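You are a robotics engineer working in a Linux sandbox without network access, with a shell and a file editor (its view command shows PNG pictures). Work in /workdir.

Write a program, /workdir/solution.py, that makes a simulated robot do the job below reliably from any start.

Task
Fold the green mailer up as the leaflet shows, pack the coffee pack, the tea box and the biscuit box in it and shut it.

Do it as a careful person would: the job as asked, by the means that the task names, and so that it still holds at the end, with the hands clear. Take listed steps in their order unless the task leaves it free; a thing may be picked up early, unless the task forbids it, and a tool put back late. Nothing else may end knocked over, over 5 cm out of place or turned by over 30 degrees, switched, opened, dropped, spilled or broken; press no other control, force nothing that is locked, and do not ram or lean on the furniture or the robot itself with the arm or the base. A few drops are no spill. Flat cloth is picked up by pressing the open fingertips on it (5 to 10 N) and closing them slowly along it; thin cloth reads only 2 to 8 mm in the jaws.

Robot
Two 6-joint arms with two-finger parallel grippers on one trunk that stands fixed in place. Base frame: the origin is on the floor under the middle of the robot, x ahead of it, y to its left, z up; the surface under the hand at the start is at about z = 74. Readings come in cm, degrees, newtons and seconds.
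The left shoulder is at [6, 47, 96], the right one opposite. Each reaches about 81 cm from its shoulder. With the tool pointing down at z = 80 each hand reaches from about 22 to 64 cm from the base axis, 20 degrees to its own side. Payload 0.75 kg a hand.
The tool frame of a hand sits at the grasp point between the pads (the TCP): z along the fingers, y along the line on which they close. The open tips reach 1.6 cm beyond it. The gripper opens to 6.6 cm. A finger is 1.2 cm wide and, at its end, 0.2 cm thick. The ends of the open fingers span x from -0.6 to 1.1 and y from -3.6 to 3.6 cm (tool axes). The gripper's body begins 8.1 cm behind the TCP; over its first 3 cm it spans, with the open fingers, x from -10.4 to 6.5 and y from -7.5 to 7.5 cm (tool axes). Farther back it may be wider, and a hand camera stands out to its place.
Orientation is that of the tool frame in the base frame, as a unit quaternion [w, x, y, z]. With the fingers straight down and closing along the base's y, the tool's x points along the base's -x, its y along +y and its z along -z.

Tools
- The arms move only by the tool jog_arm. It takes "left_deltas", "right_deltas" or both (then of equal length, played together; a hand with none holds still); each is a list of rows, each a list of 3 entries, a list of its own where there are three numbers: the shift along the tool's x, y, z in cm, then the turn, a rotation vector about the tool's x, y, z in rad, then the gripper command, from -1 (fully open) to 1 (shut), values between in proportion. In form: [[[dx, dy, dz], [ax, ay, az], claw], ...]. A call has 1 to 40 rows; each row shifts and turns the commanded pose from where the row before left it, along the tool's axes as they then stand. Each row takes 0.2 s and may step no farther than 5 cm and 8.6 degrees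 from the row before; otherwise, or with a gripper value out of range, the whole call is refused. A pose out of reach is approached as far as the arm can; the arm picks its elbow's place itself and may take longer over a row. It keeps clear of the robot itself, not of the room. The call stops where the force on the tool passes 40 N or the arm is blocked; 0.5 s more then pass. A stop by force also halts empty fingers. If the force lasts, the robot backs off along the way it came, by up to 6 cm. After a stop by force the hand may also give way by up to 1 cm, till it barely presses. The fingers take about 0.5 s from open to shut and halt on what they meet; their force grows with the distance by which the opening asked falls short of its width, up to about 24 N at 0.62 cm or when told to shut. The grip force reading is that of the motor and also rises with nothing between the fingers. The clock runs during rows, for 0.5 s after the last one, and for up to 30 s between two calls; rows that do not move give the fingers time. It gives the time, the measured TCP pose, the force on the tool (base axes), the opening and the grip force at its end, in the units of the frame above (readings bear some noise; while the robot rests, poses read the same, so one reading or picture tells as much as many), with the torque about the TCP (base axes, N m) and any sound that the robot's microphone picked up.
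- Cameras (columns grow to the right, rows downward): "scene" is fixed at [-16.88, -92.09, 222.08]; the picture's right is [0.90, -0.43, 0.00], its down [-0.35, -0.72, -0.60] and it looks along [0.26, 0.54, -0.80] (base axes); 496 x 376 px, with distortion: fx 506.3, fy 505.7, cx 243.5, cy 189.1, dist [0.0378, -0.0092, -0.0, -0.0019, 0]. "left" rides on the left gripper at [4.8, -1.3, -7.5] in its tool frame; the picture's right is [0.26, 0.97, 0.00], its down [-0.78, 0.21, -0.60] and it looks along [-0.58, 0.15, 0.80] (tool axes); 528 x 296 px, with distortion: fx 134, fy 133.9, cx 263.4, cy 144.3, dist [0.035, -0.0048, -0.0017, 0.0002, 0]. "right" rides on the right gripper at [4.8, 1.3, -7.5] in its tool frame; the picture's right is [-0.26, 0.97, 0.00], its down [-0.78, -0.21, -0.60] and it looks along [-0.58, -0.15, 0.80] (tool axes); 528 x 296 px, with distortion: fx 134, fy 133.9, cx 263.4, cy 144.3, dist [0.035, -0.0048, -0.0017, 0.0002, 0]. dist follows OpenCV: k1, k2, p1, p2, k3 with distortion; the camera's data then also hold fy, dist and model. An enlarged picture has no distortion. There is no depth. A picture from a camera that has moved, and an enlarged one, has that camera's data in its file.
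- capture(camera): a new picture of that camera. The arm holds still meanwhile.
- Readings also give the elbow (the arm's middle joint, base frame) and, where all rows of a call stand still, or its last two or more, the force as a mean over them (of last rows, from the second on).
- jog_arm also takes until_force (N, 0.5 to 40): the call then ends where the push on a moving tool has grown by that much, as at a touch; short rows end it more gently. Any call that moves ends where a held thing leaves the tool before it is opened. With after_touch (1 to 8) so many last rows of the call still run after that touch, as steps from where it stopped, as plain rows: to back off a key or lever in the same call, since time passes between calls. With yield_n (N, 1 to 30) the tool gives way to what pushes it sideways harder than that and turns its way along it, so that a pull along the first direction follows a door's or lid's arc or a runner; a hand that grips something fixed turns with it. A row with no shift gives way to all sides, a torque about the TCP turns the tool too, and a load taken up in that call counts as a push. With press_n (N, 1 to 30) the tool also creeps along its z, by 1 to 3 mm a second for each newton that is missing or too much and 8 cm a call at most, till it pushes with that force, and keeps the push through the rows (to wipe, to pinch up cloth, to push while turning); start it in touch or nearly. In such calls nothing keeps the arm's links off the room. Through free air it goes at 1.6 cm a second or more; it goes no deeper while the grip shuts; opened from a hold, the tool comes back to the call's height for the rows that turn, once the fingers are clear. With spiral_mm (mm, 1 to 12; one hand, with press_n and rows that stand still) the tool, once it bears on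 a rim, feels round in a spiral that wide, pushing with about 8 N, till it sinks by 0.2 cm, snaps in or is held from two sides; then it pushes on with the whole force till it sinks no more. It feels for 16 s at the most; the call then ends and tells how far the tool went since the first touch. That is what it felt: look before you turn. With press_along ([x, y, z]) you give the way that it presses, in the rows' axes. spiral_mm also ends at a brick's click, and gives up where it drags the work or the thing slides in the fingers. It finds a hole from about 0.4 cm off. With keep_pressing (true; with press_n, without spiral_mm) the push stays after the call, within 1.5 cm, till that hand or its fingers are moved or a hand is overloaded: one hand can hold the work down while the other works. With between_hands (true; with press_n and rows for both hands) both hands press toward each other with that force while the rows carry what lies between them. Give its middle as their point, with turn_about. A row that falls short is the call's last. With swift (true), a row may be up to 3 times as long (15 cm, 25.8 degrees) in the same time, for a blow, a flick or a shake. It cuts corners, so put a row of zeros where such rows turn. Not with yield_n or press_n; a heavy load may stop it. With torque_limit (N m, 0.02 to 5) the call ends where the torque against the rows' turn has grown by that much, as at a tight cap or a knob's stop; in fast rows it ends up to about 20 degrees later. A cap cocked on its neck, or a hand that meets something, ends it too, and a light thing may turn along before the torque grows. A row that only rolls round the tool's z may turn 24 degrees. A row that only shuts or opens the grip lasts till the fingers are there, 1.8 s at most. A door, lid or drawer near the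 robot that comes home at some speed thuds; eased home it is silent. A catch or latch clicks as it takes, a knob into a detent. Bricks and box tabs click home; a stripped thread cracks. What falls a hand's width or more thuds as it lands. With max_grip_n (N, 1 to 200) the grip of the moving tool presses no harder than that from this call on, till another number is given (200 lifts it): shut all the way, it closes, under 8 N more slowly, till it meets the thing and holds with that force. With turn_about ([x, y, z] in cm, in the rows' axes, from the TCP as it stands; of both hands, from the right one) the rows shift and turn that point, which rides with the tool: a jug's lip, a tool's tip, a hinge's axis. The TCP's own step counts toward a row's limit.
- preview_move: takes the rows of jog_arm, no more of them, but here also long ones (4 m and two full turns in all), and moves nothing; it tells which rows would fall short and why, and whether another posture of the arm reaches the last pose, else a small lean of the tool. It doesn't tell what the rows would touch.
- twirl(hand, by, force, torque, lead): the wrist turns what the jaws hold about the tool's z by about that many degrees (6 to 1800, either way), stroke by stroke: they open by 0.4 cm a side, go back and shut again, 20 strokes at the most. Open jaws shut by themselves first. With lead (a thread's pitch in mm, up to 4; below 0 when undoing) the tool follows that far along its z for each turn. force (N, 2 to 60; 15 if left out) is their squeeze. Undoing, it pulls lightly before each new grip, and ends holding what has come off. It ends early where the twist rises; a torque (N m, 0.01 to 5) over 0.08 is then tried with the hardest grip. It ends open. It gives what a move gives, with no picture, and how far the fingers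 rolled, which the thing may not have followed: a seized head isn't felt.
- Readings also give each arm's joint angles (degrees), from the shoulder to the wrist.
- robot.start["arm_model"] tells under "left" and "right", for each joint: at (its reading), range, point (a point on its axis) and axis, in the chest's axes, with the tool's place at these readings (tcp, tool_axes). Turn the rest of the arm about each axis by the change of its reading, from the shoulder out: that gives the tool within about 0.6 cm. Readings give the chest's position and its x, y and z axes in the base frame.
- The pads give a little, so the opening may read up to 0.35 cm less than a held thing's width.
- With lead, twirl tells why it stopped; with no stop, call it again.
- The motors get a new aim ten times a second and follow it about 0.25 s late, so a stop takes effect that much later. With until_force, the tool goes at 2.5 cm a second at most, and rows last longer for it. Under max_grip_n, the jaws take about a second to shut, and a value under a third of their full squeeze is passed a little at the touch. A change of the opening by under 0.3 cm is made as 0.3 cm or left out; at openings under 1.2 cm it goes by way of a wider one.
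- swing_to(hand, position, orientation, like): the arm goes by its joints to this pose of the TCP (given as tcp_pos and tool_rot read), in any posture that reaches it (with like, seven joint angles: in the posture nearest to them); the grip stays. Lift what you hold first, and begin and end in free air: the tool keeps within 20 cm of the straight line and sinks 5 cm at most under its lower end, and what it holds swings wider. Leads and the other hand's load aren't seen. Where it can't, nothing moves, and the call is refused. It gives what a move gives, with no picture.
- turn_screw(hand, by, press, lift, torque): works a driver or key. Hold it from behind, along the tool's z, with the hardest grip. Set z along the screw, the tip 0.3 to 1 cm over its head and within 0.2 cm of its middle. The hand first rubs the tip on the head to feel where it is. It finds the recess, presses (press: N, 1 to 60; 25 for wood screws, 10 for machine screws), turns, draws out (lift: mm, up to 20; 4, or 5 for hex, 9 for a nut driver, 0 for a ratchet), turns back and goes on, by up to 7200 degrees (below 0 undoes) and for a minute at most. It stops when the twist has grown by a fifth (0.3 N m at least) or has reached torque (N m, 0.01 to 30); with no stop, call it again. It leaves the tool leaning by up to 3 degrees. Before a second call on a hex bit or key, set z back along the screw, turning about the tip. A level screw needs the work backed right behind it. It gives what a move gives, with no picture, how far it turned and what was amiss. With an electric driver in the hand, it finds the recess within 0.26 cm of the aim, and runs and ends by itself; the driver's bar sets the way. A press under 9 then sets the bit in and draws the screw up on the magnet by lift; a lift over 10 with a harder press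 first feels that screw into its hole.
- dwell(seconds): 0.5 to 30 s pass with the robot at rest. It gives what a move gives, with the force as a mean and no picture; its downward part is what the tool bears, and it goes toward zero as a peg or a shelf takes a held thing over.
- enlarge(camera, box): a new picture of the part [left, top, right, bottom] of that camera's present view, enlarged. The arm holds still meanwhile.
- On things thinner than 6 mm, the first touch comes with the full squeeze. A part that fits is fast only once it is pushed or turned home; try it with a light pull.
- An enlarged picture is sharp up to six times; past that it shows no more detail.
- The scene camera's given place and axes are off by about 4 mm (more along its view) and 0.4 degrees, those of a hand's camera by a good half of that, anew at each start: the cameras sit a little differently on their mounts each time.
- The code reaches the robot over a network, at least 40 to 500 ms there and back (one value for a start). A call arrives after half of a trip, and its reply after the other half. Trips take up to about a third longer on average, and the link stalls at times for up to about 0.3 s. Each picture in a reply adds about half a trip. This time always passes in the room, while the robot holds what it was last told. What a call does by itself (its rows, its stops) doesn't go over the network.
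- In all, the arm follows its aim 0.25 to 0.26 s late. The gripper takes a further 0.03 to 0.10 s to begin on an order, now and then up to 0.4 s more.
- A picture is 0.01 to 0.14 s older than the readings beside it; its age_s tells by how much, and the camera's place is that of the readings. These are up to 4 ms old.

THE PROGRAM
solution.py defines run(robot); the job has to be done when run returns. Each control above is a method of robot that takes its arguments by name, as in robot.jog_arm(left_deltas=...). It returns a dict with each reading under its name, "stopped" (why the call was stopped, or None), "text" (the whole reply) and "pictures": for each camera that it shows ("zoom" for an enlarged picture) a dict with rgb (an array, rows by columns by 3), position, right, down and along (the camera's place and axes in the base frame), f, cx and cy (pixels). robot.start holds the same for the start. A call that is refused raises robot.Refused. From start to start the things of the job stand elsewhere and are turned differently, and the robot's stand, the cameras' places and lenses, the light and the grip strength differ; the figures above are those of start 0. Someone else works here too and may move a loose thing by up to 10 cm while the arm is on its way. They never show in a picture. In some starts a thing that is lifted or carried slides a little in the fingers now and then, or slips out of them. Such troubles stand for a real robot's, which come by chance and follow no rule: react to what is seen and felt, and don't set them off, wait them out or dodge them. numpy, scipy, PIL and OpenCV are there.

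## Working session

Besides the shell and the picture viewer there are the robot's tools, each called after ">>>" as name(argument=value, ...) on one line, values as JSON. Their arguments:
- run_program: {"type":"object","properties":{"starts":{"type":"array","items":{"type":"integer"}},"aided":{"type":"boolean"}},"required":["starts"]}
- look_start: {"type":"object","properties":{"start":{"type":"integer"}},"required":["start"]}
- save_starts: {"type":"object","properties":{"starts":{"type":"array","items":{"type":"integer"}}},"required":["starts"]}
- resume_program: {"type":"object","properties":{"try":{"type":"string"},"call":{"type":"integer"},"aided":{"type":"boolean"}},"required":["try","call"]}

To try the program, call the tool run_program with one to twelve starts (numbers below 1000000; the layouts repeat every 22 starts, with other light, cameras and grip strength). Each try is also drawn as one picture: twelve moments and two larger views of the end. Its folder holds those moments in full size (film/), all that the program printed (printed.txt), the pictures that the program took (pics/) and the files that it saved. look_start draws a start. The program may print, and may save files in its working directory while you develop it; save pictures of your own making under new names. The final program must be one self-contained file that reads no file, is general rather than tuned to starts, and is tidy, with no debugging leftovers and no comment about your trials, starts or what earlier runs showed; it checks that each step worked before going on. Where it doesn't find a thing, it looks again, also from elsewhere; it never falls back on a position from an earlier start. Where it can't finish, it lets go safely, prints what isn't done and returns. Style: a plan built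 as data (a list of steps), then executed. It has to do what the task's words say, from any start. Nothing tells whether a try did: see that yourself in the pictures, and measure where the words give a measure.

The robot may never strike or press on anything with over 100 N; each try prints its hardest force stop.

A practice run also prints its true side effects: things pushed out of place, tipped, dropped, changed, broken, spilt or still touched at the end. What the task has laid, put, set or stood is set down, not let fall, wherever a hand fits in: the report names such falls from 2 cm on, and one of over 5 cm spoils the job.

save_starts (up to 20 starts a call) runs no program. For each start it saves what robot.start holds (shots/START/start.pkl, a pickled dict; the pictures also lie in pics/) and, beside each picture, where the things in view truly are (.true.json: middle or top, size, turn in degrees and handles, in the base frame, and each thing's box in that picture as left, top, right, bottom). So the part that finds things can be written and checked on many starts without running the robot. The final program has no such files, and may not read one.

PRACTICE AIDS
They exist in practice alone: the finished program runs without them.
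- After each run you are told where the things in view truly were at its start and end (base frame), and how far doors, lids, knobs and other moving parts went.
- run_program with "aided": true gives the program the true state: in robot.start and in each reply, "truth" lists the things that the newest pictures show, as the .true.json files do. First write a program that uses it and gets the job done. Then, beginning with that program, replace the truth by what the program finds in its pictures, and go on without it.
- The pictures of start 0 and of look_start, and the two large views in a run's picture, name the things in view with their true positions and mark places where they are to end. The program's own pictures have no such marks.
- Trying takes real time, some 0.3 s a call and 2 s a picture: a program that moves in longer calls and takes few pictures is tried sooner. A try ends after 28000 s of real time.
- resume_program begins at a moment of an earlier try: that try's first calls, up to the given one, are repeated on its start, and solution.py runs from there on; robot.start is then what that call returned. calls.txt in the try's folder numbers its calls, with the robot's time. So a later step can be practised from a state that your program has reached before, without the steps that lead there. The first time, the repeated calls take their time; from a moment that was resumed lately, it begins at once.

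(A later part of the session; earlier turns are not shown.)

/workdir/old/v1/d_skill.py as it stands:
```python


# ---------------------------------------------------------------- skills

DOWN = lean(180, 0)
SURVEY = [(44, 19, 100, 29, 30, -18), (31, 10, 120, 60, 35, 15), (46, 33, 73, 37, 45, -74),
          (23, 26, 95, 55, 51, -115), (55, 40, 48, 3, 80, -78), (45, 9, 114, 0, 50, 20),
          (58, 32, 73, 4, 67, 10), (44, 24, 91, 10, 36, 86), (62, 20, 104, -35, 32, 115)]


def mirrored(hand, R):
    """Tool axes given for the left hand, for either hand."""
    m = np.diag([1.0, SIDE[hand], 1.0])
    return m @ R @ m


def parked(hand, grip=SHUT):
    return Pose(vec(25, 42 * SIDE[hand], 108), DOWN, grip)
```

```bash
cd /workdir && cat src/d_skill.py
```

```text
# ---------------------------------------------------------------- looking and getting about

# Joint angles from which a hand's camera sees the middle of the table in many different ways.
SURVEY = [(44, 19, 100, 29, 30, -18), (31, 10, 120, 60, 35, 15), (46, 33, 73, 37, 45, -74),
          (23, 26, 95, 55, 51, -115), (55, 40, 48, 3, 80, -78), (45, 9, 114, 0, 50, 20),
          (58, 32, 73, 4, 67, 10), (44, 24, 91, 10, 36, 86), (62, 20, 104, -35, 32, 115)]
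# From where a hand looks at the mailer, first and when in doubt: v and w of its fingertips, and its lean.
VANTAGES = [[(19, 21, 18), (29, 15, 52)], [(27, 29, 30)]]
LOOKOUTS = [(25, 42, 108), (44, 36, 104), (33, 20, 108)]


def lookout(hand, number=0):
    """A pose high over the hand's own side of the table; the first is where it waits."""
    return Pose(vec(*LOOKOUTS[number]) * (1, SIDE[hand], 1), DOWN, SHUT)


class Cell:
    """The robot, with what it has seen of the things on the table."""

    def __init__(self, robot):
        self.rig = Rig(robot)
        self.box = self.seen = None  # the mailer as it should be by now, and as it was last seen
        self.locked = set()  # folds that can no longer move
        self.goods = {}
        self.holder = None  # the hand that has hold of the front wall
        self.load = {}  # for a hand that carries one of the goods, that good's name and corners in the tool frame
        self.scene, self.scene_errors = View(robot.start['pictures']['scene']), np.zeros(6)

    def note(self, folds):
        self.box = self.box.but(folds)

    def clearance(self, hand, q, grip):
        """How much room an arm would have at these joint angles."""
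        rig, other = self.rig, OTHER[hand]
        points, carried = arm_points(rig.arms[hand], q, grip), None
        if hand in self.load:
            (p, R), (carried, corners) = rig.arms[hand].true_pose(q), self.load[hand]
            points = np.vstack([points, p + corners @ R.T])
        things = [self.box] * bool(self.box) + [g for g in self.goods.values() if g.name != carried and not g.base]
        return min(room_distance(points).min(), *(thing.distance(points).min() for thing in things),
                   cdist(points, arm_points(rig.arms[other], rig.joints(other), rig.grip[other])).min() - 2)

    def route(self, hand, end, grip):
        """The plainest way by joint angles that keeps clear of everything, or else the one with most room."""
        arm, start = self.rig.arms[hand], self.rig.goal[hand]

        def raised(q, by):
            p, R = arm.true_pose(q)
            higher = arm.joints_for(p + by * Z, R, q)
            return q if higher is None else higher

        def room(route):
            legs = [np.linspace(a, b, int(np.abs(b - a).max() / 4) + 2)[1:] for a, b in zip([start] + route, route)]
            return min(self.clearance(hand, q, grip) for q in np.vstack(legs))

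        enough = min(3.3, self.clearance(hand, start, grip), self.clearance(hand, end, grip)) - 0.3
        tried = []
        for via in ([], [self.rig.solve(hand, lookout(hand))]):
            for first, last in ((0, 0), (3, 3), (7, 0), (0, 7), (7, 7), (15, 15)):
                route = [raised(start, first)] * (first > 0) + via + [raised(end, last)] * (last > 0) + [end]
                tried.append((room(route), route))
                if tried[-1][0] >= enough:
                    return route
        return max(tried, key=lambda found: found[0])[1]

    def travel(self, hand, pose, bend=0):
        """Takes a hand through free air to a pose."""
        rig = self.rig
        end = rig.solve(hand, pose, bend=bend)
        if np.abs(end - rig.goal[hand]).max() > 0.1 or pose.grip != rig.grip[hand]:
            rig.steer({hand: self.route(hand, end, pose.grip)}, {hand: pose.grip}, carrying=hand in self.load)
        if hand in rig.astray or np.abs(rig.joints(hand) - end).max() > 6:
            rig.swing(hand, end)

    def park(self, *hands):
        for hand in hands:
            self.travel(hand, lookout(hand))

    def picture(self, hand):
        picture = self.rig.call('capture', camera=hand)['pictures'][hand]
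        return View(picture, self.rig.arms[hand], self.rig.joints(hand))

    def overview(self):
        return View(self.rig.call('capture', camera='scene')['pictures']['scene']).correct(self.scene_errors)

    def close_up(self):
        """The scene camera's enlarged picture of the mailer."""
        pixels, size = self.scene.project(np.vstack(self.box.faces())), self.scene.rgb.shape[1::-1]
        corners = np.clip([pixels.min(0) - 22, pixels.max(0) + 22], 0, size)
        reply = self.rig.call('enlarge', camera='scene', box=np.int32(corners).ravel().tolist())
        return View(reply['pictures']['zoom']).correct(self.scene_errors)

    def survey(self):
        """Finds the blank and the goods, and learns the errors of the arms and cameras from the blank."""
        rig, views, self.box = self.rig, [], None
        for hand in HANDS:
            rig.arms[hand].errors = np.zeros(17)
            rig.swing(hand, rig.solve(hand, lookout(hand)))
        rig.move({hand: lookout(hand) for hand in HANDS}, rest=3)
        for hand in HANDS:
            for q in [*SURVEY, rig.goal[hand]]:
                rig.steer({hand: [vec(*q)]}, {hand: SHUT})
                rig.learn(hand)
                views.append(self.picture(hand))
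        scene = self.overview()
        blank = search([scene] + views[::5], Mailer((0, 0, 0)),
                       np.arange(16, 52, 2), np.arange(-20, 25, 2), np.arange(-180, 180, 5))
        blank = calibrate(rig.arms, views, blank)
        if np.sort([likeness([view], blank) for view in views])[3] < 0.85:
            raise Trouble('the pictures of the blank do not agree')
        self.box = blank
        self.scene_errors = calibrate_scene(self.close_up(), blank)
        for name in SIZES:
            self.find(name, [scene.correct(self.scene_errors)] + views[4::5])
        self.seen = blank

    def vantage(self, hand, v, w, leaning):
        u = 9 if self.box.folds['back wall'] < 45 else 0
        return self.box.pose((u, v * SIDE[hand], w), mirrored(hand, lean(90, leaning, -90)))

    def look(self, perhaps=None):
        """Finds where the mailer lies and how it is folded, with more pictures if it is not as expected.

        Its folds may lie anywhere between the expected ones and those given, or else those last seen."""
        hands, views = [hand for hand in HANDS if hand != self.holder], []
        other = self.seen.but(perhaps or {})
        for stands, enough in zip(VANTAGES, (0.92, 0.8)):
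            for hand, stand in product(hands, stands):
                self.travel(hand, self.vantage(hand, *stand))
                views.append(self.picture(hand))
            views.append(self.close_up())
            box = fit_mailer(views, self.box, other, self.locked)
            if likeness(views, box) < 0.92:
                near = [at + np.arange(-8, 9) * step for at, step in zip(self.box.place, (1.6, 1.6, 5))]
                moved = search(views, self.box, *near)
                moved = fit_mailer(views, moved, other.at(moved.place), self.locked)
                box = max(box, moved, key=lambda guess: likeness(views, guess))
            if likeness(views, box) > enough:
                self.box = self.seen = box
                return
        raise Trouble('the mailer is not to be seen clearly')

    def approach(self, hand, pose, bend=0):
        """Travels to a pose at the mailer and, unless that is held, checks that it still lies there."""
        self.travel(hand, pose, bend)
        if not self.holder and not self.rig.push[OTHER[hand]].any():
            if 0 < likeness([self.picture(hand)], self.box) < 0.7:
                raise Trouble('the mailer has moved')

    def in_box(self, place):
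        return bool(self.locked) and (np.abs(self.box.local(vec(*place[:2], TABLE)))[:2] < (6, 9.5)).all()

    def recognise(self, name, views, near=None):
        """Searches pictures for one of the goods, lying flat or on its side; None if it is not in them."""
        length, width, height = SIZES[name]
        area = (np.arange(18, 66, 2), np.arange(-58, 59, 2)) if near is None else near[:2, None] + np.arange(-12, 13)
        places = [near] * (near is not None) + [search(views, Good(name, (0, 0, 0)), *area, np.arange(0, 180, 20)).place]
        good = None
        for size, place in product(((length, width, height), (length, height, width)), places):
            guess = fit_good(views, Good(name, place, CARD * self.in_box(place), size))
            if likeness(views, guess) > (likeness(views, good) + 0.04 if good else 0.62):
                good = guess
        return good

    def find(self, name, views=()):
        """Searches the whole table for one of the goods, from one lookout after another."""
        good = views and self.recognise(name, views)
        for number in range(len(LOOKOUTS)):
            if not good:
                for hand in HANDS:
                    self.travel(hand, lookout(hand, number))
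                good = self.recognise(name, [*map(self.picture, HANDS), self.overview()])
        if not good:
            raise Trouble(f'the {name} is nowhere to be seen')
        self.goods[name] = good

    def inspect(self, hand, name, over):
        """Looks at one of the goods from a pose over it, or on the table from beside that, where it does not glare.

        Tells whether it was seen there; if not, it is searched for."""
        rig, good, views = self.rig, self.goods[name], []
        stands = [shifted(over, over.R @ by) for by in ([0 * X] if good.base else [9 * Y, -9 * Y, 9 * X])]
        for stand in stands:
            if len(views) < 2 and rig.arms[hand].has_play(stand):
                if good.base or self.clearance(hand, rig.solve(hand, stand), stand.grip) > 2:
                    self.travel(hand, stand)
                    views.append(self.picture(hand))
        seen = views and self.recognise(name, views, good.place)
        if seen:
            self.goods[name] = seen
        else:
            self.find(name)
        return bool(seen)


# ---------------------------------------------------------------- holding and moving the mailer

class Handler(Cell):
    """Holds the mailer down, or by its front wall, and shifts it over the table."""

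    def lies_at(self, place, within):
        return (np.abs(self.box.place - place) < within).all()

    def press_down(self, hand, u, v, leaning, force, grip=SHUT):
        def at(w, down=0):
            return self.box.pose((u, v, w), lean(90 * SIDE[hand], leaning), grip, push=(0, 0, -down))

        self.approach(hand, at(8))
        self.rig.move({hand: [at(1.5), at(0.35), at(0.35, force)]}, step=2, rest=1)

    def lift_off(self, hand, by=10):
        pose = self.rig.target(hand)
        self.rig.move({hand: [pose, shifted(pose, by * Z)]})

    def slide(self, places, way_in, axes, down=0):
        """Sets a fingertip of each hand against the mailer and pushes it through places.

        way_in lists the left fingertip's points in the box frame; axes gives a hand's tool axes in that frame."""
        def at(box, hand, point, force=0):
            return box.pose(vec(*point) * (1, SIDE[hand], 1), axes(box, hand), push=(0, 0, -force))

        rig, boxes = self.rig, [self.box]
        for hand in HANDS:
            self.approach(hand, at(self.box, hand, way_in[0]))
        for place in places:
            boxes += boxes[-1].on_the_way(place, 4)
        rig.move({h: [at(self.box, h, point) for point in way_in[1:]] for h in HANDS}, step=1.5, rest=1)
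        rig.move({h: [at(box, h, way_in[-1], down) for box in boxes] for h in HANDS}, step=1, turn_step=3, rest=1)
        self.box = boxes[-1]
        rig.move({h: [at(self.box, h, point) for point in way_in[::-1]] for h in HANDS}, step=2)

    def lay_blank(self, place):
        """Steers the flat blank by the notches between its back ears and its wings."""
        def axes(box, hand):
            x, y, _ = self.rig.arms[hand].shoulder - box.point(13, 12 * SIDE[hand], 0)
            return box.R.T @ lean(np.degrees(np.arctan2(y, x)), np.interp(np.hypot(x, y), [46, 72], [0, 45]))

        nearer = np.r_[min(self.box.place[0], place[0]), self.box.place[1:]]
        self.slide([nearer, place], [(13.4, 13.9, 8), (13.4, 13.9, 0.8), (13.3, 13.5, 0.05), (12.95, 11.8, 0.05)],
                   axes, down=2)

    def push_blank(self, place):
        """Pushes the blank outward by the corners between its front ears and its side walls."""
        self.slide([place], [(-8.2, 18, 8), (-8.2, 18, 0.8), (-8, 17.6, 0.05), (-6.9, 16.3, 0.05)],
                   lambda box, hand: turn(Y, 12) @ mirrored(hand, lean(90, 25, -90)), down=2)

    def draw_near(self, place):
        """Draws the box toward the robot by its back wall."""
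        start = np.r_[self.box.point(-1.5, 0, 0)[:2], self.box.place[2]]
        self.slide([start, place], [(10, 17, 11), (9.8, 13.5, 2.8), (9.8, 8.5, 2.8), (9.1, 8.5, 2.8)],
                   lambda box, hand: mirrored(hand, lean(97, 50, 15)))

    def clamp_pose(self, hand, gap=0, angle=90, down=0, box=None):
        height = 4.3 if any(good.base for good in self.goods.values()) else 3.6
        point = vec(-6.15 - height * cos(angle), 4 * SIDE[hand], CARD / 2 + height * sin(angle))
        axes = turn(Y, angle - 90) @ mirrored(hand, lean(90, 30, 180))
        return (box or self.box).pose(point, axes, grip_for(gap), push=(0, 0, -down))

    def clamp(self, hand, place=None):
        """Has a hand hold the front wall upright, and carries the mailer by it to a place."""
        rig, fresh = self.rig, self.holder != hand
        if fresh:
            self.unclamp()
            self.park(OTHER[hand])
            angle = (self.box.folds['front wall'] + 90) / 2
            self.approach(hand, backed(self.clamp_pose(hand, 3.5, angle), 9))
            rig.move({hand: self.clamp_pose(hand, 3.5, angle)}, step=1.5, rest=1)
            self.holder = hand
            rig.move({hand: [self.clamp_pose(hand, 2, (angle + 90) / 2), self.clamp_pose(hand, 1), self.clamp_pose(hand)]},
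                     step=0.5, rest=4, max_grip_n=200)
            self.note({'front wall': 90})
        if place is not None and not self.lies_at(place, (1.5, 1.5, 4)):
            self.park(OTHER[hand])
            boxes, fresh = self.box.on_the_way(place, 4), True
            rig.move({hand: [self.clamp_pose(hand, box=box) for box in boxes]}, step=1.5, turn_step=3, rest=1)
            self.box = boxes[-1]
        if fresh:
            rig.move({hand: self.clamp_pose(hand, down=6)})
            self.look()
            if np.linalg.norm(self.clamp_pose(hand).p - rig.pose(hand).p) > 2:
                self.unclamp()
                raise Trouble('the front wall is not in the jaws')

    def unclamp(self):
        hand, self.holder = self.holder, None
        if hand:
            angle = 90 if self.locked else 84
            self.rig.move({hand: self.rig.target(hand)})
            self.rig.move({hand: self.rig.target(hand)._replace(grip=grip_for(3.5))}, rest=3)
            self.rig.move({hand: [self.clamp_pose(hand, 3.5, angle), backed(self.clamp_pose(hand, 3.5, angle), 9)]}, step=2)
            self.park(hand)

    def carry_to(self, place):
        self.clamp(self.holder or 'left', place)
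        self.unclamp()
```

```bash
cd /workdir && cat src/e_fold.py
```

```text
# ---------------------------------------------------------------- folding the tray

# For an ear's fold: how the wrist leans toward u and v, and the tool's roll, for the left hand.
EAR_WRISTS = {
    'front': np.array([(-20, -3, 12, 105), (60, -5, 17, 105), (100, -8, 16, 90), (130, -4, 14, 90), (160, -2, 14, 90)]),
    'back': np.array([(-60, -17, 55, -35), (-20, -16, 54, -30), (30, -16, 53, -18), (100, -15, 53, 0),
                      (130, -19, 51, 13), (160, -28, 48, 25)]),
}


def span(first, last, step):
    """Even steps from first to last, without the first."""
    return np.linspace(first, last, int(abs(last - first) / step) + 2)[1:]


class Folder(Handler):
    """Folds the blank into a tray. Card springs back, so each crease is bent well past its angle."""

    def lever(self, crease, out, finger, grip):
        """Poses with a fingertip behind a panel, by angle and radius; out is the way to its free edge."""
        box, flat, axes = self.box, vec(cos(out), sin(out), 0), lean(out, 22, -90 * finger)

        def at(angle, radius, inward=0.0, upward=0.0, behind=0.1):
            along, across = flat * cos(angle) + Z * sin(angle), Z * cos(angle) - flat * sin(angle)
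            point = vec(*crease, CARD / 2) + along * radius - across * behind
            return box.pose(point, axes, grip, finger, upward * across - inward * along)
        return at

    def prise(self, hand, at, radius, force, top, brace=0.0):
        """Lifts a panel off the table by pressing a fingertip against its edge."""
        rig, other, outside = self.rig, OTHER[hand], radius + 0.9
        self.approach(hand, shifted(at(0, outside), 6 * Z))
        rig.move({hand: [shifted(at(0, outside), Z), at(0, outside), at(0, outside, 0, -2)]}, step=1.5, rest=1)
        rig.move({hand: at(0, radius, 0, -2)}, step=0.3)
        bite = at(0, radius, force, -2)
        braced = rig.target(other)._replace(push=rig.push[other] - brace * bite.push * (1, 1, 0))
        rig.move({hand: bite, other: braced}, rest=2)
        rig.move({hand: [at(0, radius, force, up) for up in (-1.5, -1, -0.5, 0, 0.5)]})
        for first, last in ((0, 7), (7, 15), (15, top)):
            angles = np.linspace(first, last, 8)[1:]
            rig.move({hand: [at(a, radius, force, min(1 + a / 4, force / 4)) for a in angles]}, rest=2)

    def lift_wing(self):
        """Turns the right wing up a little, so that a finger gets under the lid."""
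        self.press_down('left', 19.8, 5, 20, 20)
        at = self.lever((19.8, -9.18), -90, -1, OPEN)
        self.prise('right', at, 5.47, 12, 45)
        self.rig.move({'right': [at(45, 5.47), at(45, 7), shifted(at(0, 7.5), 6 * Z)]}, step=1.5)
        self.lift_off('left')

    def raise_back_wall(self):
        """Swings the lid over with the open right hand, then presses the back wall's crease with the left."""
        rig, box, hinge = self.rig, self.box, vec(6.15, 0, CARD / 2)

        def fork(angle, v=-10):
            axes = lean(-90, 58, np.interp(angle, [15, 90], [90, 0]))
            return box.pose(hinge + turn(-Y, angle) @ vec(13.2, v, 0.1), axes, OPEN, -1)

        def thumb(angle, force=0, v=3):
            point = hinge + turn(-Y, angle) @ vec(5.2, v, -np.interp(angle, [92, 120], [1, 0.2]))
            return box.pose(point, tilt(30, 30, 20), push=(0, 0, -force))

        def swing(first, last):
            rig.move({'right': [fork(angle) for angle in span(first, last, 8)]}, rest=1)
            self.note({'back wall': last, 'lid': 0})

        u, _, w = box.spot('lid', 19.35, 0) - hinge
        start = np.clip(np.degrees(np.arctan2(w, u)) - 10, 0, 80)
        self.press_down('left', -2.5, 6, 30, 20)
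        self.travel('right', shifted(fork(start, -17), 5 * Z))
        rig.move({'right': [shifted(fork(start, -16), Z), fork(start, -16)]}, rest=1)
        rig.move({'right': fork(start)}, step=1, rest=1)
        swing(start, 92)
        rig.wait(6)
        swing(92, 45)
        self.lift_off('left')
        self.press_down('left', 3, 19.5, 40, 20)
        swing(45, 134)
        self.lift_off('left', 12)
        self.travel('left', shifted(thumb(134), 8 * Z))
        rig.move({'left': [shifted(thumb(134), Z), thumb(134), thumb(138, 8)]}, step=1.5, rest=1)
        rig.move({'right': [fork(134, -19), shifted(fork(134, -22), 4 * Z)]})
        self.press_down('right', 3, -19.5, 40, 20)
        rig.move({'left': [thumb(145, 20), thumb(150, 30)]}, step=0.5, rest=1)
        rig.wait(18)
        rig.move({'left': [*map(thumb, (150, 135, 120, 105, 92, 85)), shifted(thumb(85, v=14), 6 * Z)]}, step=1)
        self.lift_off('right')

    def lift_front_wall(self):
        """Turns the front wall up a little, so that a finger gets under it."""
        self.press_down('left', -0.5, 10, 45, 28, OPEN)
        at = self.lever((-6.15, 7.5), 180, 1, OPEN)
        self.prise('right', at, 6.4, 17, 32, brace=0.7)
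        held = self.rig.target('left')._replace(push=-20 * Z)
        self.rig.move({'right': [at(32, 6.4), at(32, 7.9), shifted(at(0, 7.9), 6 * Z)], 'left': held}, step=1)
        self.lift_off('left')

    def raise_front_wall(self):
        def at(angle, radius=5.0):
            v = np.interp(angle, [50, 110], [7.5, 2.8])
            return self.lever((-6.15, v), 180, 1, 0)(angle, radius, behind=np.interp(angle, [0, 10, 90, 100], [-0.1, 0.1, 0.1, 0.2]))

        rig = self.rig
        self.press_down('left', 2.4, 13.5, 45, 28, -0.3)
        self.travel('right', shifted(at(0, 7.5), 6 * Z))
        rig.move({'right': at(0, 7.5)}, step=1.5)
        rig.move({'right': [at(0, 6), at(10, 5.8), at(25, 5.5), at(40, 5.2), *map(at, span(40, 140, 12))]}, step=0.7, rest=1)
        rig.wait(10)
        rig.move({'right': [*map(at, (120, 100, 72)), shifted(at(72), 8 * Z)]})
        self.lift_off('left')

    def fold_ear(self, hand, end, top, place):
        """Sweeps an ear round into the tray with a fingertip."""
        self.clamp(OTHER[hand], place)
        rig, box, side, way = self.rig, self.box, SIDE[hand], 1 if end == 'back' else -1
        wall = box.folds[end + ' wall']
        up, inward = vec(way * cos(wall), 0, sin(wall)), vec(-way * sin(wall), 0, cos(wall))

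        def at(angle):
            height, radius, gap = 3.2, 4.6, 0.8
            if end == 'back':
                height = np.interp(angle, [0, 50], [2, height])
                radius = np.interp(angle, [-70, -30, 20], [7, 5, radius])
                gap = np.interp(angle, [-70, -30], [0, gap])
            along, across = side * Y * cos(angle) + inward * sin(angle), inward * cos(angle) - side * Y * sin(angle)
            point = vec(way * 6.15, side * 10, CARD / 2) + up * height + along * radius - across * gap
            keys = EAR_WRISTS[end]
            return box.pose(point, mirrored(hand, tilt(*(np.interp(angle, keys[:, 0], k) for k in keys.T[1:]))))

        start = min(box.folds[f'{hand} {end} ear'] - 25, 20)
        self.travel(hand, shifted(backed(at(start), 4), 4 * Z))
        rig.move({hand: [backed(at(start), 4), at(start), *map(at, span(start, top, 10))]}, step=1.5, rest=1)
        rig.wait(10)
        rig.move({hand: [*map(at, span(top, 80, 10)), shifted(at(80), 7 * Z)]}, step=1.5)

    def curl_side(self, hand, place):
        """Lifts a side by its edge and leads it over the ears, so that its creases keep a curl."""
        self.clamp(OTHER[hand], place)
        rig, side = self.rig, SIDE[hand]

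        def at(v, w, u=-2):
            return self.box.pose((u, side * v, w), mirrored(hand, turn(Y, -10) @ lean(90, 22, -90)), 0, side)

        if self.box.spot(hand + ' inner wall', 0, side * 23.42)[2] < 1.5:
            self.prise(hand, self.lever((0, side * 16.95), 90 * side, side, 0), 6.57, 7, 40)
        else:
            self.travel(hand, at(25, 7, 0))
            rig.move({hand: [at(25, 0.6, 0), at(21.5, 0.6, 0)]}, step=1.2)
        over = [(8.5, 10), (6.2, 8.8), (5.2, 6.4), (5.5, 5)]
        rig.move({hand: [at(*p) for p in [(19.5, 4.4, 0), (16, 7, -1), (12, 9.3, -1.5)] + over]}, step=1.2, rest=1)
        rig.wait(6)
        rig.move({hand: [at(*p) for p in over[::-1] + [(12, 11), (15, 14)]]}, step=1.5)

    def roll_side(self, hand, place):
        """Takes the curled side between the jaws, closes it round the ears and presses its tabs into the floor."""
        self.clamp(OTHER[hand], place)
        rig, side = self.rig, SIDE[hand]

        def jaws(outer_v, outer_w, inner_v, inner_w):
            across = vec(outer_v - inner_v, inner_w - outer_w)
            axes = mirrored(hand, turn(Y, -12) @ lean(90, np.degrees(np.arctan2(across[1], across[0])), -90))
            return self.box.pose((-2.3, side * outer_v, outer_w), axes, grip_for(np.linalg.norm(across) - 0.2), side)

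        def thumb(w, force=0):
            return self.box.pose((-2, side * 9.7, w), mirrored(hand, turn(Y, -15) @ lean(90, 0, 180)), push=(0, 0, -force))

        self.travel(hand, jaws(18, 12, 14, 17.5))
        rig.move({hand: [jaws(18, 5, 14, 10.5), jaws(16, 3.5, 12, 9), jaws(10.7, 3.5, 6.7, 9)]}, step=2)
        closing = [(3.5, 5.8, 6.6), (3.3, 5.6, 4.6), (2.6, 5.9, 2.9), (1.9, 6.8, 1.9), (1.6, 7.7, 1.6), (1.6, 8.6, 1.6)]
        rig.move({hand: [jaws(10.7, *rest) for rest in closing]}, step=0.5, turn_step=3, rest=1, max_grip_n=200)
        shut = jaws(10.1, 1.6, 9.9, 1.6)
        rig.move({hand: shut}, rest=4)
        rig.move({hand: shut}, rest=2, max_grip_n=10)
        rig.move({hand: shut._replace(push=-26 * Z)}, rest=4)
        rig.move({hand: shut})
        rig.move({hand: shut._replace(grip=grip_for(3))}, rest=3, max_grip_n=200)
        rig.move({hand: [jaws(11.6, 1.6, 8.4, 1.6), jaws(11.6, 10, 8.4, 10)]})
        self.note({hand + panel: 90 for panel in (' outer wall', ' inner wall')})
        self.travel(hand, thumb(11))
        rig.move({hand: thumb(8)}, rest=1)
        for force in (10, 25):
            rig.move({hand: thumb(6.7, force)}, step=0.5, rest=3)
        rig.move({hand: [thumb(6.7), thumb(12)]})

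    def on_lid(self, angle, along, v, inward):
        return self.box.but({'lid': angle}).spot('lid', 12.45 + along, v, inward)

    def lean_lid_back(self):
        """Bends the lid back, out of the way of the hands."""
        def at(angle):
            return self.box.pose(self.on_lid(angle, 11, 5, 0.3), tilt(-45, 20, -90))

        self.clamp('right')
        start = self.box.folds['lid'] + 15
        self.travel('left', backed(at(start), 6))
        self.rig.move({'left': [at(start), *map(at, span(start, -60, 15))]}, step=2, rest=1)
        self.rig.wait(8)
        self.rig.move({'left': [at(-30), at(0), at(15)]}, step=2)
```

```bash
cd /workdir && cat src/f_pack.py src/g_plan.py
```

```text
# ---------------------------------------------------------------- the goods

PACKING_AXES = tilt(-10, 0, 180)
PACKED_U = 0.6  # leaves room for the flap behind the front wall
PACKED_EDGE = 8.6  # leaves room for the wings along the side walls


def own_hand(thing):
    return 'left' if thing.place[1] > 0 else 'right'


class Packer(Folder):
    """Picks the goods up and sets them down."""

    def grasp_for(self, name, depth, orientations):
        """The hand, and the tool axes in the good's frame, that take it most squarely with room to spare."""
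        good = self.goods[name]
        hand, choices = own_hand(good), []
        arm = self.rig.arms[hand]
        for axes, way in product(orientations, (good, good.at(good.place + (0, 0, 180)))):
            pose = way.pose((0, 0, good.size[2] - depth), axes, OPEN)
            if arm.has_play(pose) and arm.has_play(shifted(pose, 8 * Z)):
                q = self.rig.solve(hand, pose)
                body = arm_points(arm, q, OPEN)
                room = room_distance(body[body[:, 2] > TABLE + 4]).min()
                choices.append((min(room, 1.5) - np.abs(axes[:2, 2]) @ (0.5, 2.5) - abs(q[5] + 20) / 2000, way, axes))
        if not choices:
            raise Trouble(f'the {name} is out of reach')
        _, self.goods[name], axes = max(choices, key=lambda choice: choice[0])
        return hand, axes

    def pick(self, name, depth, orientations):
        """Takes one of the goods by its long sides; gives the hand and a function for the pose that sets it at a place."""
        def at(place, base, grip=SHUT):
            return good.at(place, base).pose((0, 0, good.size[2] - depth), axes, grip)

        rig = self.rig
        for _ in range(4):
            (hand, axes), good = self.grasp_for(name, depth, orientations), self.goods[name]
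            self.park(OTHER[hand])
            if self.inspect(hand, name, at(good.place, good.base + 9, OPEN)):
                (hand, axes), good = self.grasp_for(name, depth, orientations), self.goods[name]
                self.travel(hand, at(good.place, good.base + (8 if good.base else 5), OPEN))
                self.goods[name] = self.recognise(name, [self.picture(hand)], good.place) or good
                if np.linalg.norm(self.goods[name].origin - good.origin) < 2:
                    break
        else:
            raise Trouble(f'the {name} keeps moving')
        self.goods[name] = good
        rig.move({hand: at(good.place, good.base, OPEN)}, step=1, rest=1)
        if rig.pose(hand).p[2] - rig.target(hand).p[2] > 0.5 * depth:
            self.lift_off(hand)
            raise Trouble(f'a finger has come down on the {name}')
        grasp = at(good.place, good.base)
        rig.move({hand: grasp}, rest=6, max_grip_n=20)
        if abs(rig.gap(hand) - good.size[1]) > 0.7:
            raise Trouble(f'the {name} is not in the jaws')
        self.load[hand] = name, (good.corners() - grasp.p) @ grasp.R
        rig.move({hand: at(good.place, 8.3 if good.base else 1.5)}, step=1.5, carrying=True)
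        return hand, at

    def set_down(self, hand, at, place, base, play):
        """Lowers the good that a hand carries, opens by play and rises."""
        rig, good = self.rig, self.goods[self.load[hand][0]]
        if rig.gap(hand) < good.size[1] - 0.7:
            raise Trouble(f'the {good.name} has slipped out')
        rig.move({hand: [at(place, base + 1.2), at(place, base - 0.1)]}, step=1.2, rest=1, carrying=True)
        grip = grip_for(good.size[1] + play)
        rig.move({hand: at(place, base - 0.1, grip)}, rest=3, max_grip_n=200)
        del self.load[hand]
        self.goods[good.name] = good.at(place, base)
        rig.move({hand: [at(place, base + 3, grip), at(place, base + 11, grip)]}, step=1.5, rest=1)
        self.inspect(hand, good.name, at(place, base + 11, OPEN))

    def is_aside(self, name):
        corners = self.goods[name].corners()
        return np.abs(corners[:, 1]).min() > 34.5 and corners[:, 0].min() > 23

    def free_spots(self, good, hand):
        """Places at a hand's side of the table, the nearest one that the other goods leave free first."""
        others = [other for other in self.goods.values() if other.name != good.name]

        def cost(place):
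            corners = good.at(place).corners()
            room = min(other.distance(np.linspace(corners, corners[::-1], 5).reshape(-1, 3)).min() for other in others)
            turned = abs((place[2] - good.place[2] + 180) % 360 - 180)
            return np.hypot(*(place - good.place)[:2]) + 20 * max(4 - room, 0) + turned / 100

        return sorted(np.array(list(product(range(30, 54, 2), (39, 43, 48), (0, 180)))) * (1, SIDE[hand], 1), key=cost)

    def set_aside(self, name):
        """Moves one of the goods out of the room that the folding takes."""
        hand, at = self.pick(name, 1.9, [tilt(*by) for by in product((0, 15, -15), (0, 10, -10, 18, -18))])
        place = next(p for p in self.free_spots(self.goods[name], hand) if self.rig.arms[hand].has_play(at(p, 0)))
        self.travel(hand, at(place, 1.5))
        self.set_down(hand, at, place, 0, 1.4)

    def packed_corners(self, name):
        return self.box.local(self.goods[name].corners())

    def is_packed(self, name):
        return bool(self.goods[name].base) and (np.abs(self.packed_corners(name))[:, :2] < (6.2, 9.7)).all()

    def pack(self, name, depth, v=None):
        """Sets one of the goods into the box, at v or else between the others."""
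        def in_base(across):
            return np.r_[self.box.point(PACKED_U, across, 0)[:2], self.box.place[2]]

        if v is None:
            edges = [self.packed_corners(other)[:, 1] for other in self.goods if other != name]
            v = np.mean([edge[np.abs(edge).argmin()] for edge in edges])
        hand, at = self.pick(name, depth, [PACKING_AXES])
        if not self.goods[name].base:
            beside = in_base(19 * SIDE[hand])
            self.travel(hand, at(beside, 1.5))
            self.rig.move({hand: at(beside, 8.3)}, carrying=True)
        self.rig.move({hand: at(in_base(v), 8.3)}, rest=1, carrying=True)
        self.set_down(hand, at, in_base(v), CARD, 0.35)

    def is_shoved(self, name):
        return np.abs(self.packed_corners(name)[:, 1]).max() > PACKED_EDGE - 0.35

    def shove(self, name):
        """Pushes a packed good up to its side wall, with the hand from across the box."""
        u, v, _ = self.box.local(self.goods[name].origin)
        side, half = np.sign(v), self.goods[name].size[1] / 2
        hand, end = 'right' if side > 0 else 'left', PACKED_EDGE - half

        def at(middle, w):
            return self.box.pose((u, side * (middle - half - 0.6), w), mirrored(hand, tilt(-6, 10, 90)), grip_for(3.5))

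        self.park(OTHER[hand])
        self.approach(hand, at(abs(v) - 1.2, 13))
        self.rig.move({hand: at(abs(v) - 1.2, 1.4)}, step=2)
        self.rig.move({hand: at(end, 1.4)}, step=0.5, rest=1)
        self.rig.move({hand: [at(end - 1, 1.4), at(end - 1, 13)]}, rest=1)
        self.inspect(hand, name, at(end - 1, 13)._replace(grip=OPEN))


# ---------------------------------------------------------------- shutting the box

class Job(Packer):
    """Shuts the packed box, and gets the hands free when something has gone wrong."""

    def crease_flap(self):
        """Slides the open jaws over the flap from its side and bends it."""
        self.clamp('right')
        rig, lid, start = self.rig, self.box.folds['lid'], self.box.folds['flap']

        def at(angle, gap=0.7, v=7):
            box = self.box.but({'lid': lid + angle / 15, 'flap': angle})
            return box.pose(box.spot('flap', 27.42, v), box.axes('flap') @ lean(90, 90, -90), grip_for(gap))

        self.travel('left', at(start, 6.6, 19))
        rig.move({'left': at(start, 6.6)}, step=2, rest=1)
        for gap in (1.3, 0.7):
            rig.move({'left': at(start, gap)}, rest=3)
        rig.move({'left': [*map(at, span(start, 120, 17))]}, rest=1)
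        rig.wait(3)
        rig.move({'left': [*map(at, span(120, 55, 17))]})
        rig.move({'left': at(55, 3.3)}, rest=2)
        rig.move({'left': at(55, 3.3, 20)})
        self.unclamp()

    def fold_wings(self, place):
        """Holds the lid by both wings, creases it, and lowers it with the wings folded in.

        On the way the box is slid out to a place where the wrists have room behind the wings."""
        rig, folds = self.rig, self.box.folds

        def at(hand, lid, wing, gap=0, down=0, box=None):
            box, panel = (box or self.box).but({'lid': lid, hand + ' wing': wing}), hand + ' wing'
            axes = box.axes(panel) @ mirrored(hand, lean(49, 90, -90))
            return box.pose(box.spot(panel, 19.95, 12.38 * SIDE[hand]), axes, grip_for(gap), push=(0, 0, -down))

        def found(hand, gap):
            return at(hand, folds['lid'], folds[hand + ' wing'], gap)

        def both(way, down, **pace):
            rig.move({h: [at(h, lid, wing, down=down) for lid, wing in way] for h in HANDS}, rest=1, **pace)

        for hand in HANDS:
            self.approach(hand, backed(found(hand, 6.6), 7), bend=-1)
        for gap in (6.6, 1.3):
            rig.move({h: found(h, gap) for h in HANDS}, step=2, rest=3)
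        rig.move({h: found(h, 0) for h in HANDS}, rest=4, max_grip_n=12)
        start = min(folds['lid'], 8)
        both([(start, np.mean([folds[h + ' wing'] for h in HANDS]) / 2), (start, -5), (0, -5)], 2)
        boxes = self.box.on_the_way(place, 5)
        rig.move({h: [at(h, lid, -5, down=4, box=box) for lid, box in zip((14, 28, 42, 56, 70), boxes)] for h in HANDS},
                 step=2, rest=1)
        self.box = boxes[-1]
        rig.wait(10)
        both([(50, 0), (30, 0), (8, 0)], 2)
        both([(8, wing) for wing in span(0, 92, 16)], 1, turn_step=2.5)
        both([(lid, 92) for lid in span(8, 39, 8)], 2)
        rig.wait(4)
        both([(39, 90)], 0)
        rig.move({h: at(h, 39, 90, 2.2) for h in HANDS}, rest=6, max_grip_n=200)
        out = {h: backed(at(h, 39, 90, 2.2), 5.3) for h in HANDS}
        rig.move(out, step=1, rest=1)
        rig.move({h: [shifted(out[h], vec(0, 6 * SIDE[h], 0)), shifted(out[h], vec(2, 12 * SIDE[h], 8))] for h in HANDS}, step=2)

    def tuck_flap(self):
        """Leads the flap in behind the front wall, while the right hand backs the box."""
        rig, box = self.rig, self.box
        lid, flap = box.folds['lid'], box.folds['flap']

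        def finger(lid, flap, gap=0.25):
            point = box.but({'lid': lid, 'flap': flap}).spot('flap', 27.72, -2, -gap)
            axes = turn(Y, -np.interp(lid, [55, 62, 71], [16, 22, 28])) @ lean(90, 14)
            return box.pose(point, axes, grip_for(4.5), -1)

        def backstop(u, w=4.2):
            return box.pose((u, -1.5, w), turn(Y, 20) @ lean(-90, 20, 90), grip_for(5))

        self.approach('right', backstop(10, 16))
        self.travel('left', finger(lid, flap, 7))
        rig.move({'right': [backstop(8.5), backstop(7)]}, step=1.5)
        way = [(lid, flap), (lid + 2, max(flap, 75)), (max(lid + 5, 52), 100), (max(lid + 7, 56), 114)]
        rig.move({'left': [finger(*angles) for angles in way]}, step=1, rest=1)
        rig.move({'left': [finger(61, 117), finger(66, 116), finger(71, 112)]}, step=0.7, rest=1)
        rig.move({'left': [finger(71, 108, 1), backed(finger(71, 108, 1), 8)]})
        rig.move({'right': [backstop(8.5), backstop(10, 16)]})

    def press_lid(self):
        def at(angle, gap=0.25, force=0):
            return self.box.pose(self.on_lid(angle, 10, 0, -gap), tilt(-10, 12, 180), push=(0, 0, -force))

        start = self.box.folds['lid']
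        self.park('right')
        self.approach('left', at(start - 2, 4))
        self.rig.move({'left': [at(start), *map(at, span(start, 90, 7)), at(90, force=7)]}, step=0.7, rest=2)
        self.rig.wait(15)
        self.rig.move({'left': [at(90), at(90, 8)]}, step=1)

    def let_go(self):
        """Frees each hand that is at work; a good that is still held is first put back on the table."""
        rig = self.rig
        for hand, (name, _) in list(self.load.items()):
            try:
                if rig.gap(hand) > 2:
                    self.put_back(hand, self.goods[name])
            finally:
                del self.load[hand]
        for hand in HANDS:
            if hand != self.holder and self.clearance(hand, rig.joints(hand), rig.grip[hand]) < 3:
                pose = rig.pose(hand)._replace(grip=min(rig.grip[hand], grip_for(rig.gap(hand) + 1.5)))
                rig.move({hand: pose}, rest=3, max_grip_n=200)
                rig.move({hand: [backed(pose, 5), shifted(backed(pose, 8), 3 * Z)]}, step=1.5)

    def put_back(self, hand, good):
        pose, corners = self.rig.pose(hand), self.load[hand][1]
        under = pose.p[2] - (pose.p + corners @ pose.R.T)[:, 2].min()
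        x, y, _ = self.free_spots(good, hand)[0]
        self.rig.move({hand: pose._replace(p=vec(*pose.p[:2], TABLE + under + 8.5))}, carrying=True)
        self.travel(hand, pose._replace(p=vec(x, y, TABLE + under + 4)))
        self.rig.move({hand: pose._replace(p=vec(x, y, TABLE + under))}, step=1.2, rest=1, carrying=True)
        self.goods[good.name] = good.at((x, y, 0), 0)


# ---------------------------------------------------------------- the plan

# act(job) does a step and done(job) tells whether it is done. folds are the angles at which the
# creases should then come to rest; the mailer is looked at afterwards unless they are None.
# needs names an earlier step that must still hold; locks are the folds that the step fixes for good.
Step = namedtuple('Step', 'name act done folds needs locks', defaults=[None, None, ()])
TRIES = 6


def do(skill, *args):
    return lambda job: skill(job, *args)


def folded(least):
    return lambda job: all(job.box.folds[name] >= angle for name, angle in least.items())


def either(*checks):
    return lambda job: any(check(job) for check in checks)


def ear_steps(hand, place):
    return [Step(f'fold the {hand} {end} ear in', do(Job.fold_ear, hand, end, top, place),
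                 folded({f'{hand} {end} ear': 62}), {f'{hand} {end} ear': rest})
            for end, top, rest in (('back', 158, 85), ('front', 152, 92))]


def side_steps(hand, place):
    outer, inner = hand + ' outer wall', hand + ' inner wall'
    upright = dict.fromkeys([outer, inner, hand + ' front ear', hand + ' back ear', 'front wall', 'back wall'], 90)
    return [Step(f'curl the {hand} side', do(Job.curl_side, hand, place), folded({outer: 35, inner: 15}),
                 {outer: 50, inner: 31}),
            Step(f'roll and lock the {hand} side', do(Job.roll_side, hand, place), folded({outer: 80, inner: 80}),
                 upright, f'curl the {hand} side', upright)]


def packing_steps(name, depth, v):
    return [Step(f'pack the {name}', do(Job.pack, name, depth, v), do(Job.is_packed, name)),
            Step(f'push the {name} to its wall', do(Job.shove, name), do(Job.is_shoved, name))]


def make_plan():
    near, far, middle, outmost, closing = (31, -2, 0), (43.5, -2, 0), (40, 0, 0), (51.5, 0, 0), (37, -3, -5)
    facing = {'left': (42, -2, -12), 'right': (42, -2, 12)}
    wings_in = {'lid': 27, 'left wing': 72, 'right wing': 72}
    return [
        Step('find the blank and the goods', Job.survey, lambda job: job.seen is not None),
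        *(Step(f'set the {name} aside', do(Job.set_aside, name), do(Job.is_aside, name)) for name in SIZES),
        Step('lay the blank straight', do(Job.lay_blank, near), do(Job.lies_at, near, (1.5, 2, 5)), {}),
        Step('lift the right wing', Job.lift_wing, either(folded({'right wing': 7}), folded({'back wall': 10})),
             {'right wing': 16}),
        Step('raise the back wall', Job.raise_back_wall, folded({'back wall': 68}),
             {'back wall': 86, 'lid': 3, 'left back ear': -35, 'right back ear': -35}, 'lift the right wing'),
        Step('push the blank outward', do(Job.push_blank, far), do(Job.lies_at, np.add(far, (2, 0, 0)), (4, 5, 10)), {}),
        Step('lift the front wall', Job.lift_front_wall, folded({'front wall': 6}), {'front wall': 13}),
        Step('raise the front wall', Job.raise_front_wall, folded({'front wall': 58}), {'front wall': 76},
             'lift the front wall'),
        *ear_steps('right', facing['right']),
        *ear_steps('left', facing['left']),
        *side_steps('left', facing['left']),
        Step('lean the lid back', Job.lean_lid_back, lambda job: job.box.folds['lid'] < -15, {'lid': -30}),
        *side_steps('right', facing['right']),
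        Step('set the tray straight', do(Job.carry_to, middle),
             lambda job: not job.holder and job.lies_at(middle, (2.5, 2.5, 6)), {}),
        *packing_steps('tea box', 2.0, 3.4),
        *packing_steps('biscuit box', 1.8, -3.5),
        Step('pack the coffee pack', do(Job.pack, 'coffee pack', 1.4), do(Job.is_packed, 'coffee pack')),
        Step('crease the flap', Job.crease_flap, folded({'flap': 40}), {'flap': 54}),
        Step('fold the wings in', do(Job.fold_wings, outmost), folded(wings_in),
             {'lid': 37, 'left wing': 86, 'right wing': 86}),
        Step('draw the box near', do(Job.draw_near, closing), lambda job: job.box.place[0] < 41, {}),
        Step('tuck the flap in', Job.tuck_flap, folded({'lid': 58, 'flap': 85}), {'lid': 67, 'flap': 108},
             'fold the wings in'),
        Step('press the lid shut', Job.press_lid, folded({'lid': 85, 'flap': 80}), {'lid': 89, 'flap': 91},
             'tuck the flap in'),
    ]


def attempt(name, *actions):
    """Does things in turn, up to the first that gets into trouble; tells whether all went well."""
    try:
        for action in actions:
            action()
    except Trouble as trouble:
        print(f'{name}: {trouble}')
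        return False
    return True


def perform(job, step):
    """Tries a step once, and looks at what came of it."""
    if not attempt(step.name, lambda: step.act(job)):
        attempt('letting go', job.let_go)
        seen = not job.seen or attempt('looking', lambda: job.look(step.folds))
    else:
        seen = step.folds is None or attempt('looking', lambda: job.note(step.folds), job.look)
    if not seen:
        job.box = job.seen


def execute(job, plan):
    """Works through the plan; gives the steps that are left undone."""
    names, tries, i = [step.name for step in plan], Counter(), 0
    while i < len(plan):
        step = plan[i]
        if step.done(job):
            job.locked.update(step.locks)
            if step.locks:
                job.note(step.locks)
            i += 1
        elif tries[i] == TRIES:
            break
        elif step.needs and not plan[names.index(step.needs)].done(job):
            tries[i] += 1
            i = names.index(step.needs)
        else:
            tries[i] += 1
            perform(job, step)
    return plan[i:]


def run(robot):
    job = Job(robot)
    undone = execute(job, make_plan())
    attempt('clearing the hands', job.unclamp, lambda: job.park(*HANDS))
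    print('Not done: ' + '; '.join(step.name for step in undone) if undone else 'The mailer is folded, packed and shut.')
```

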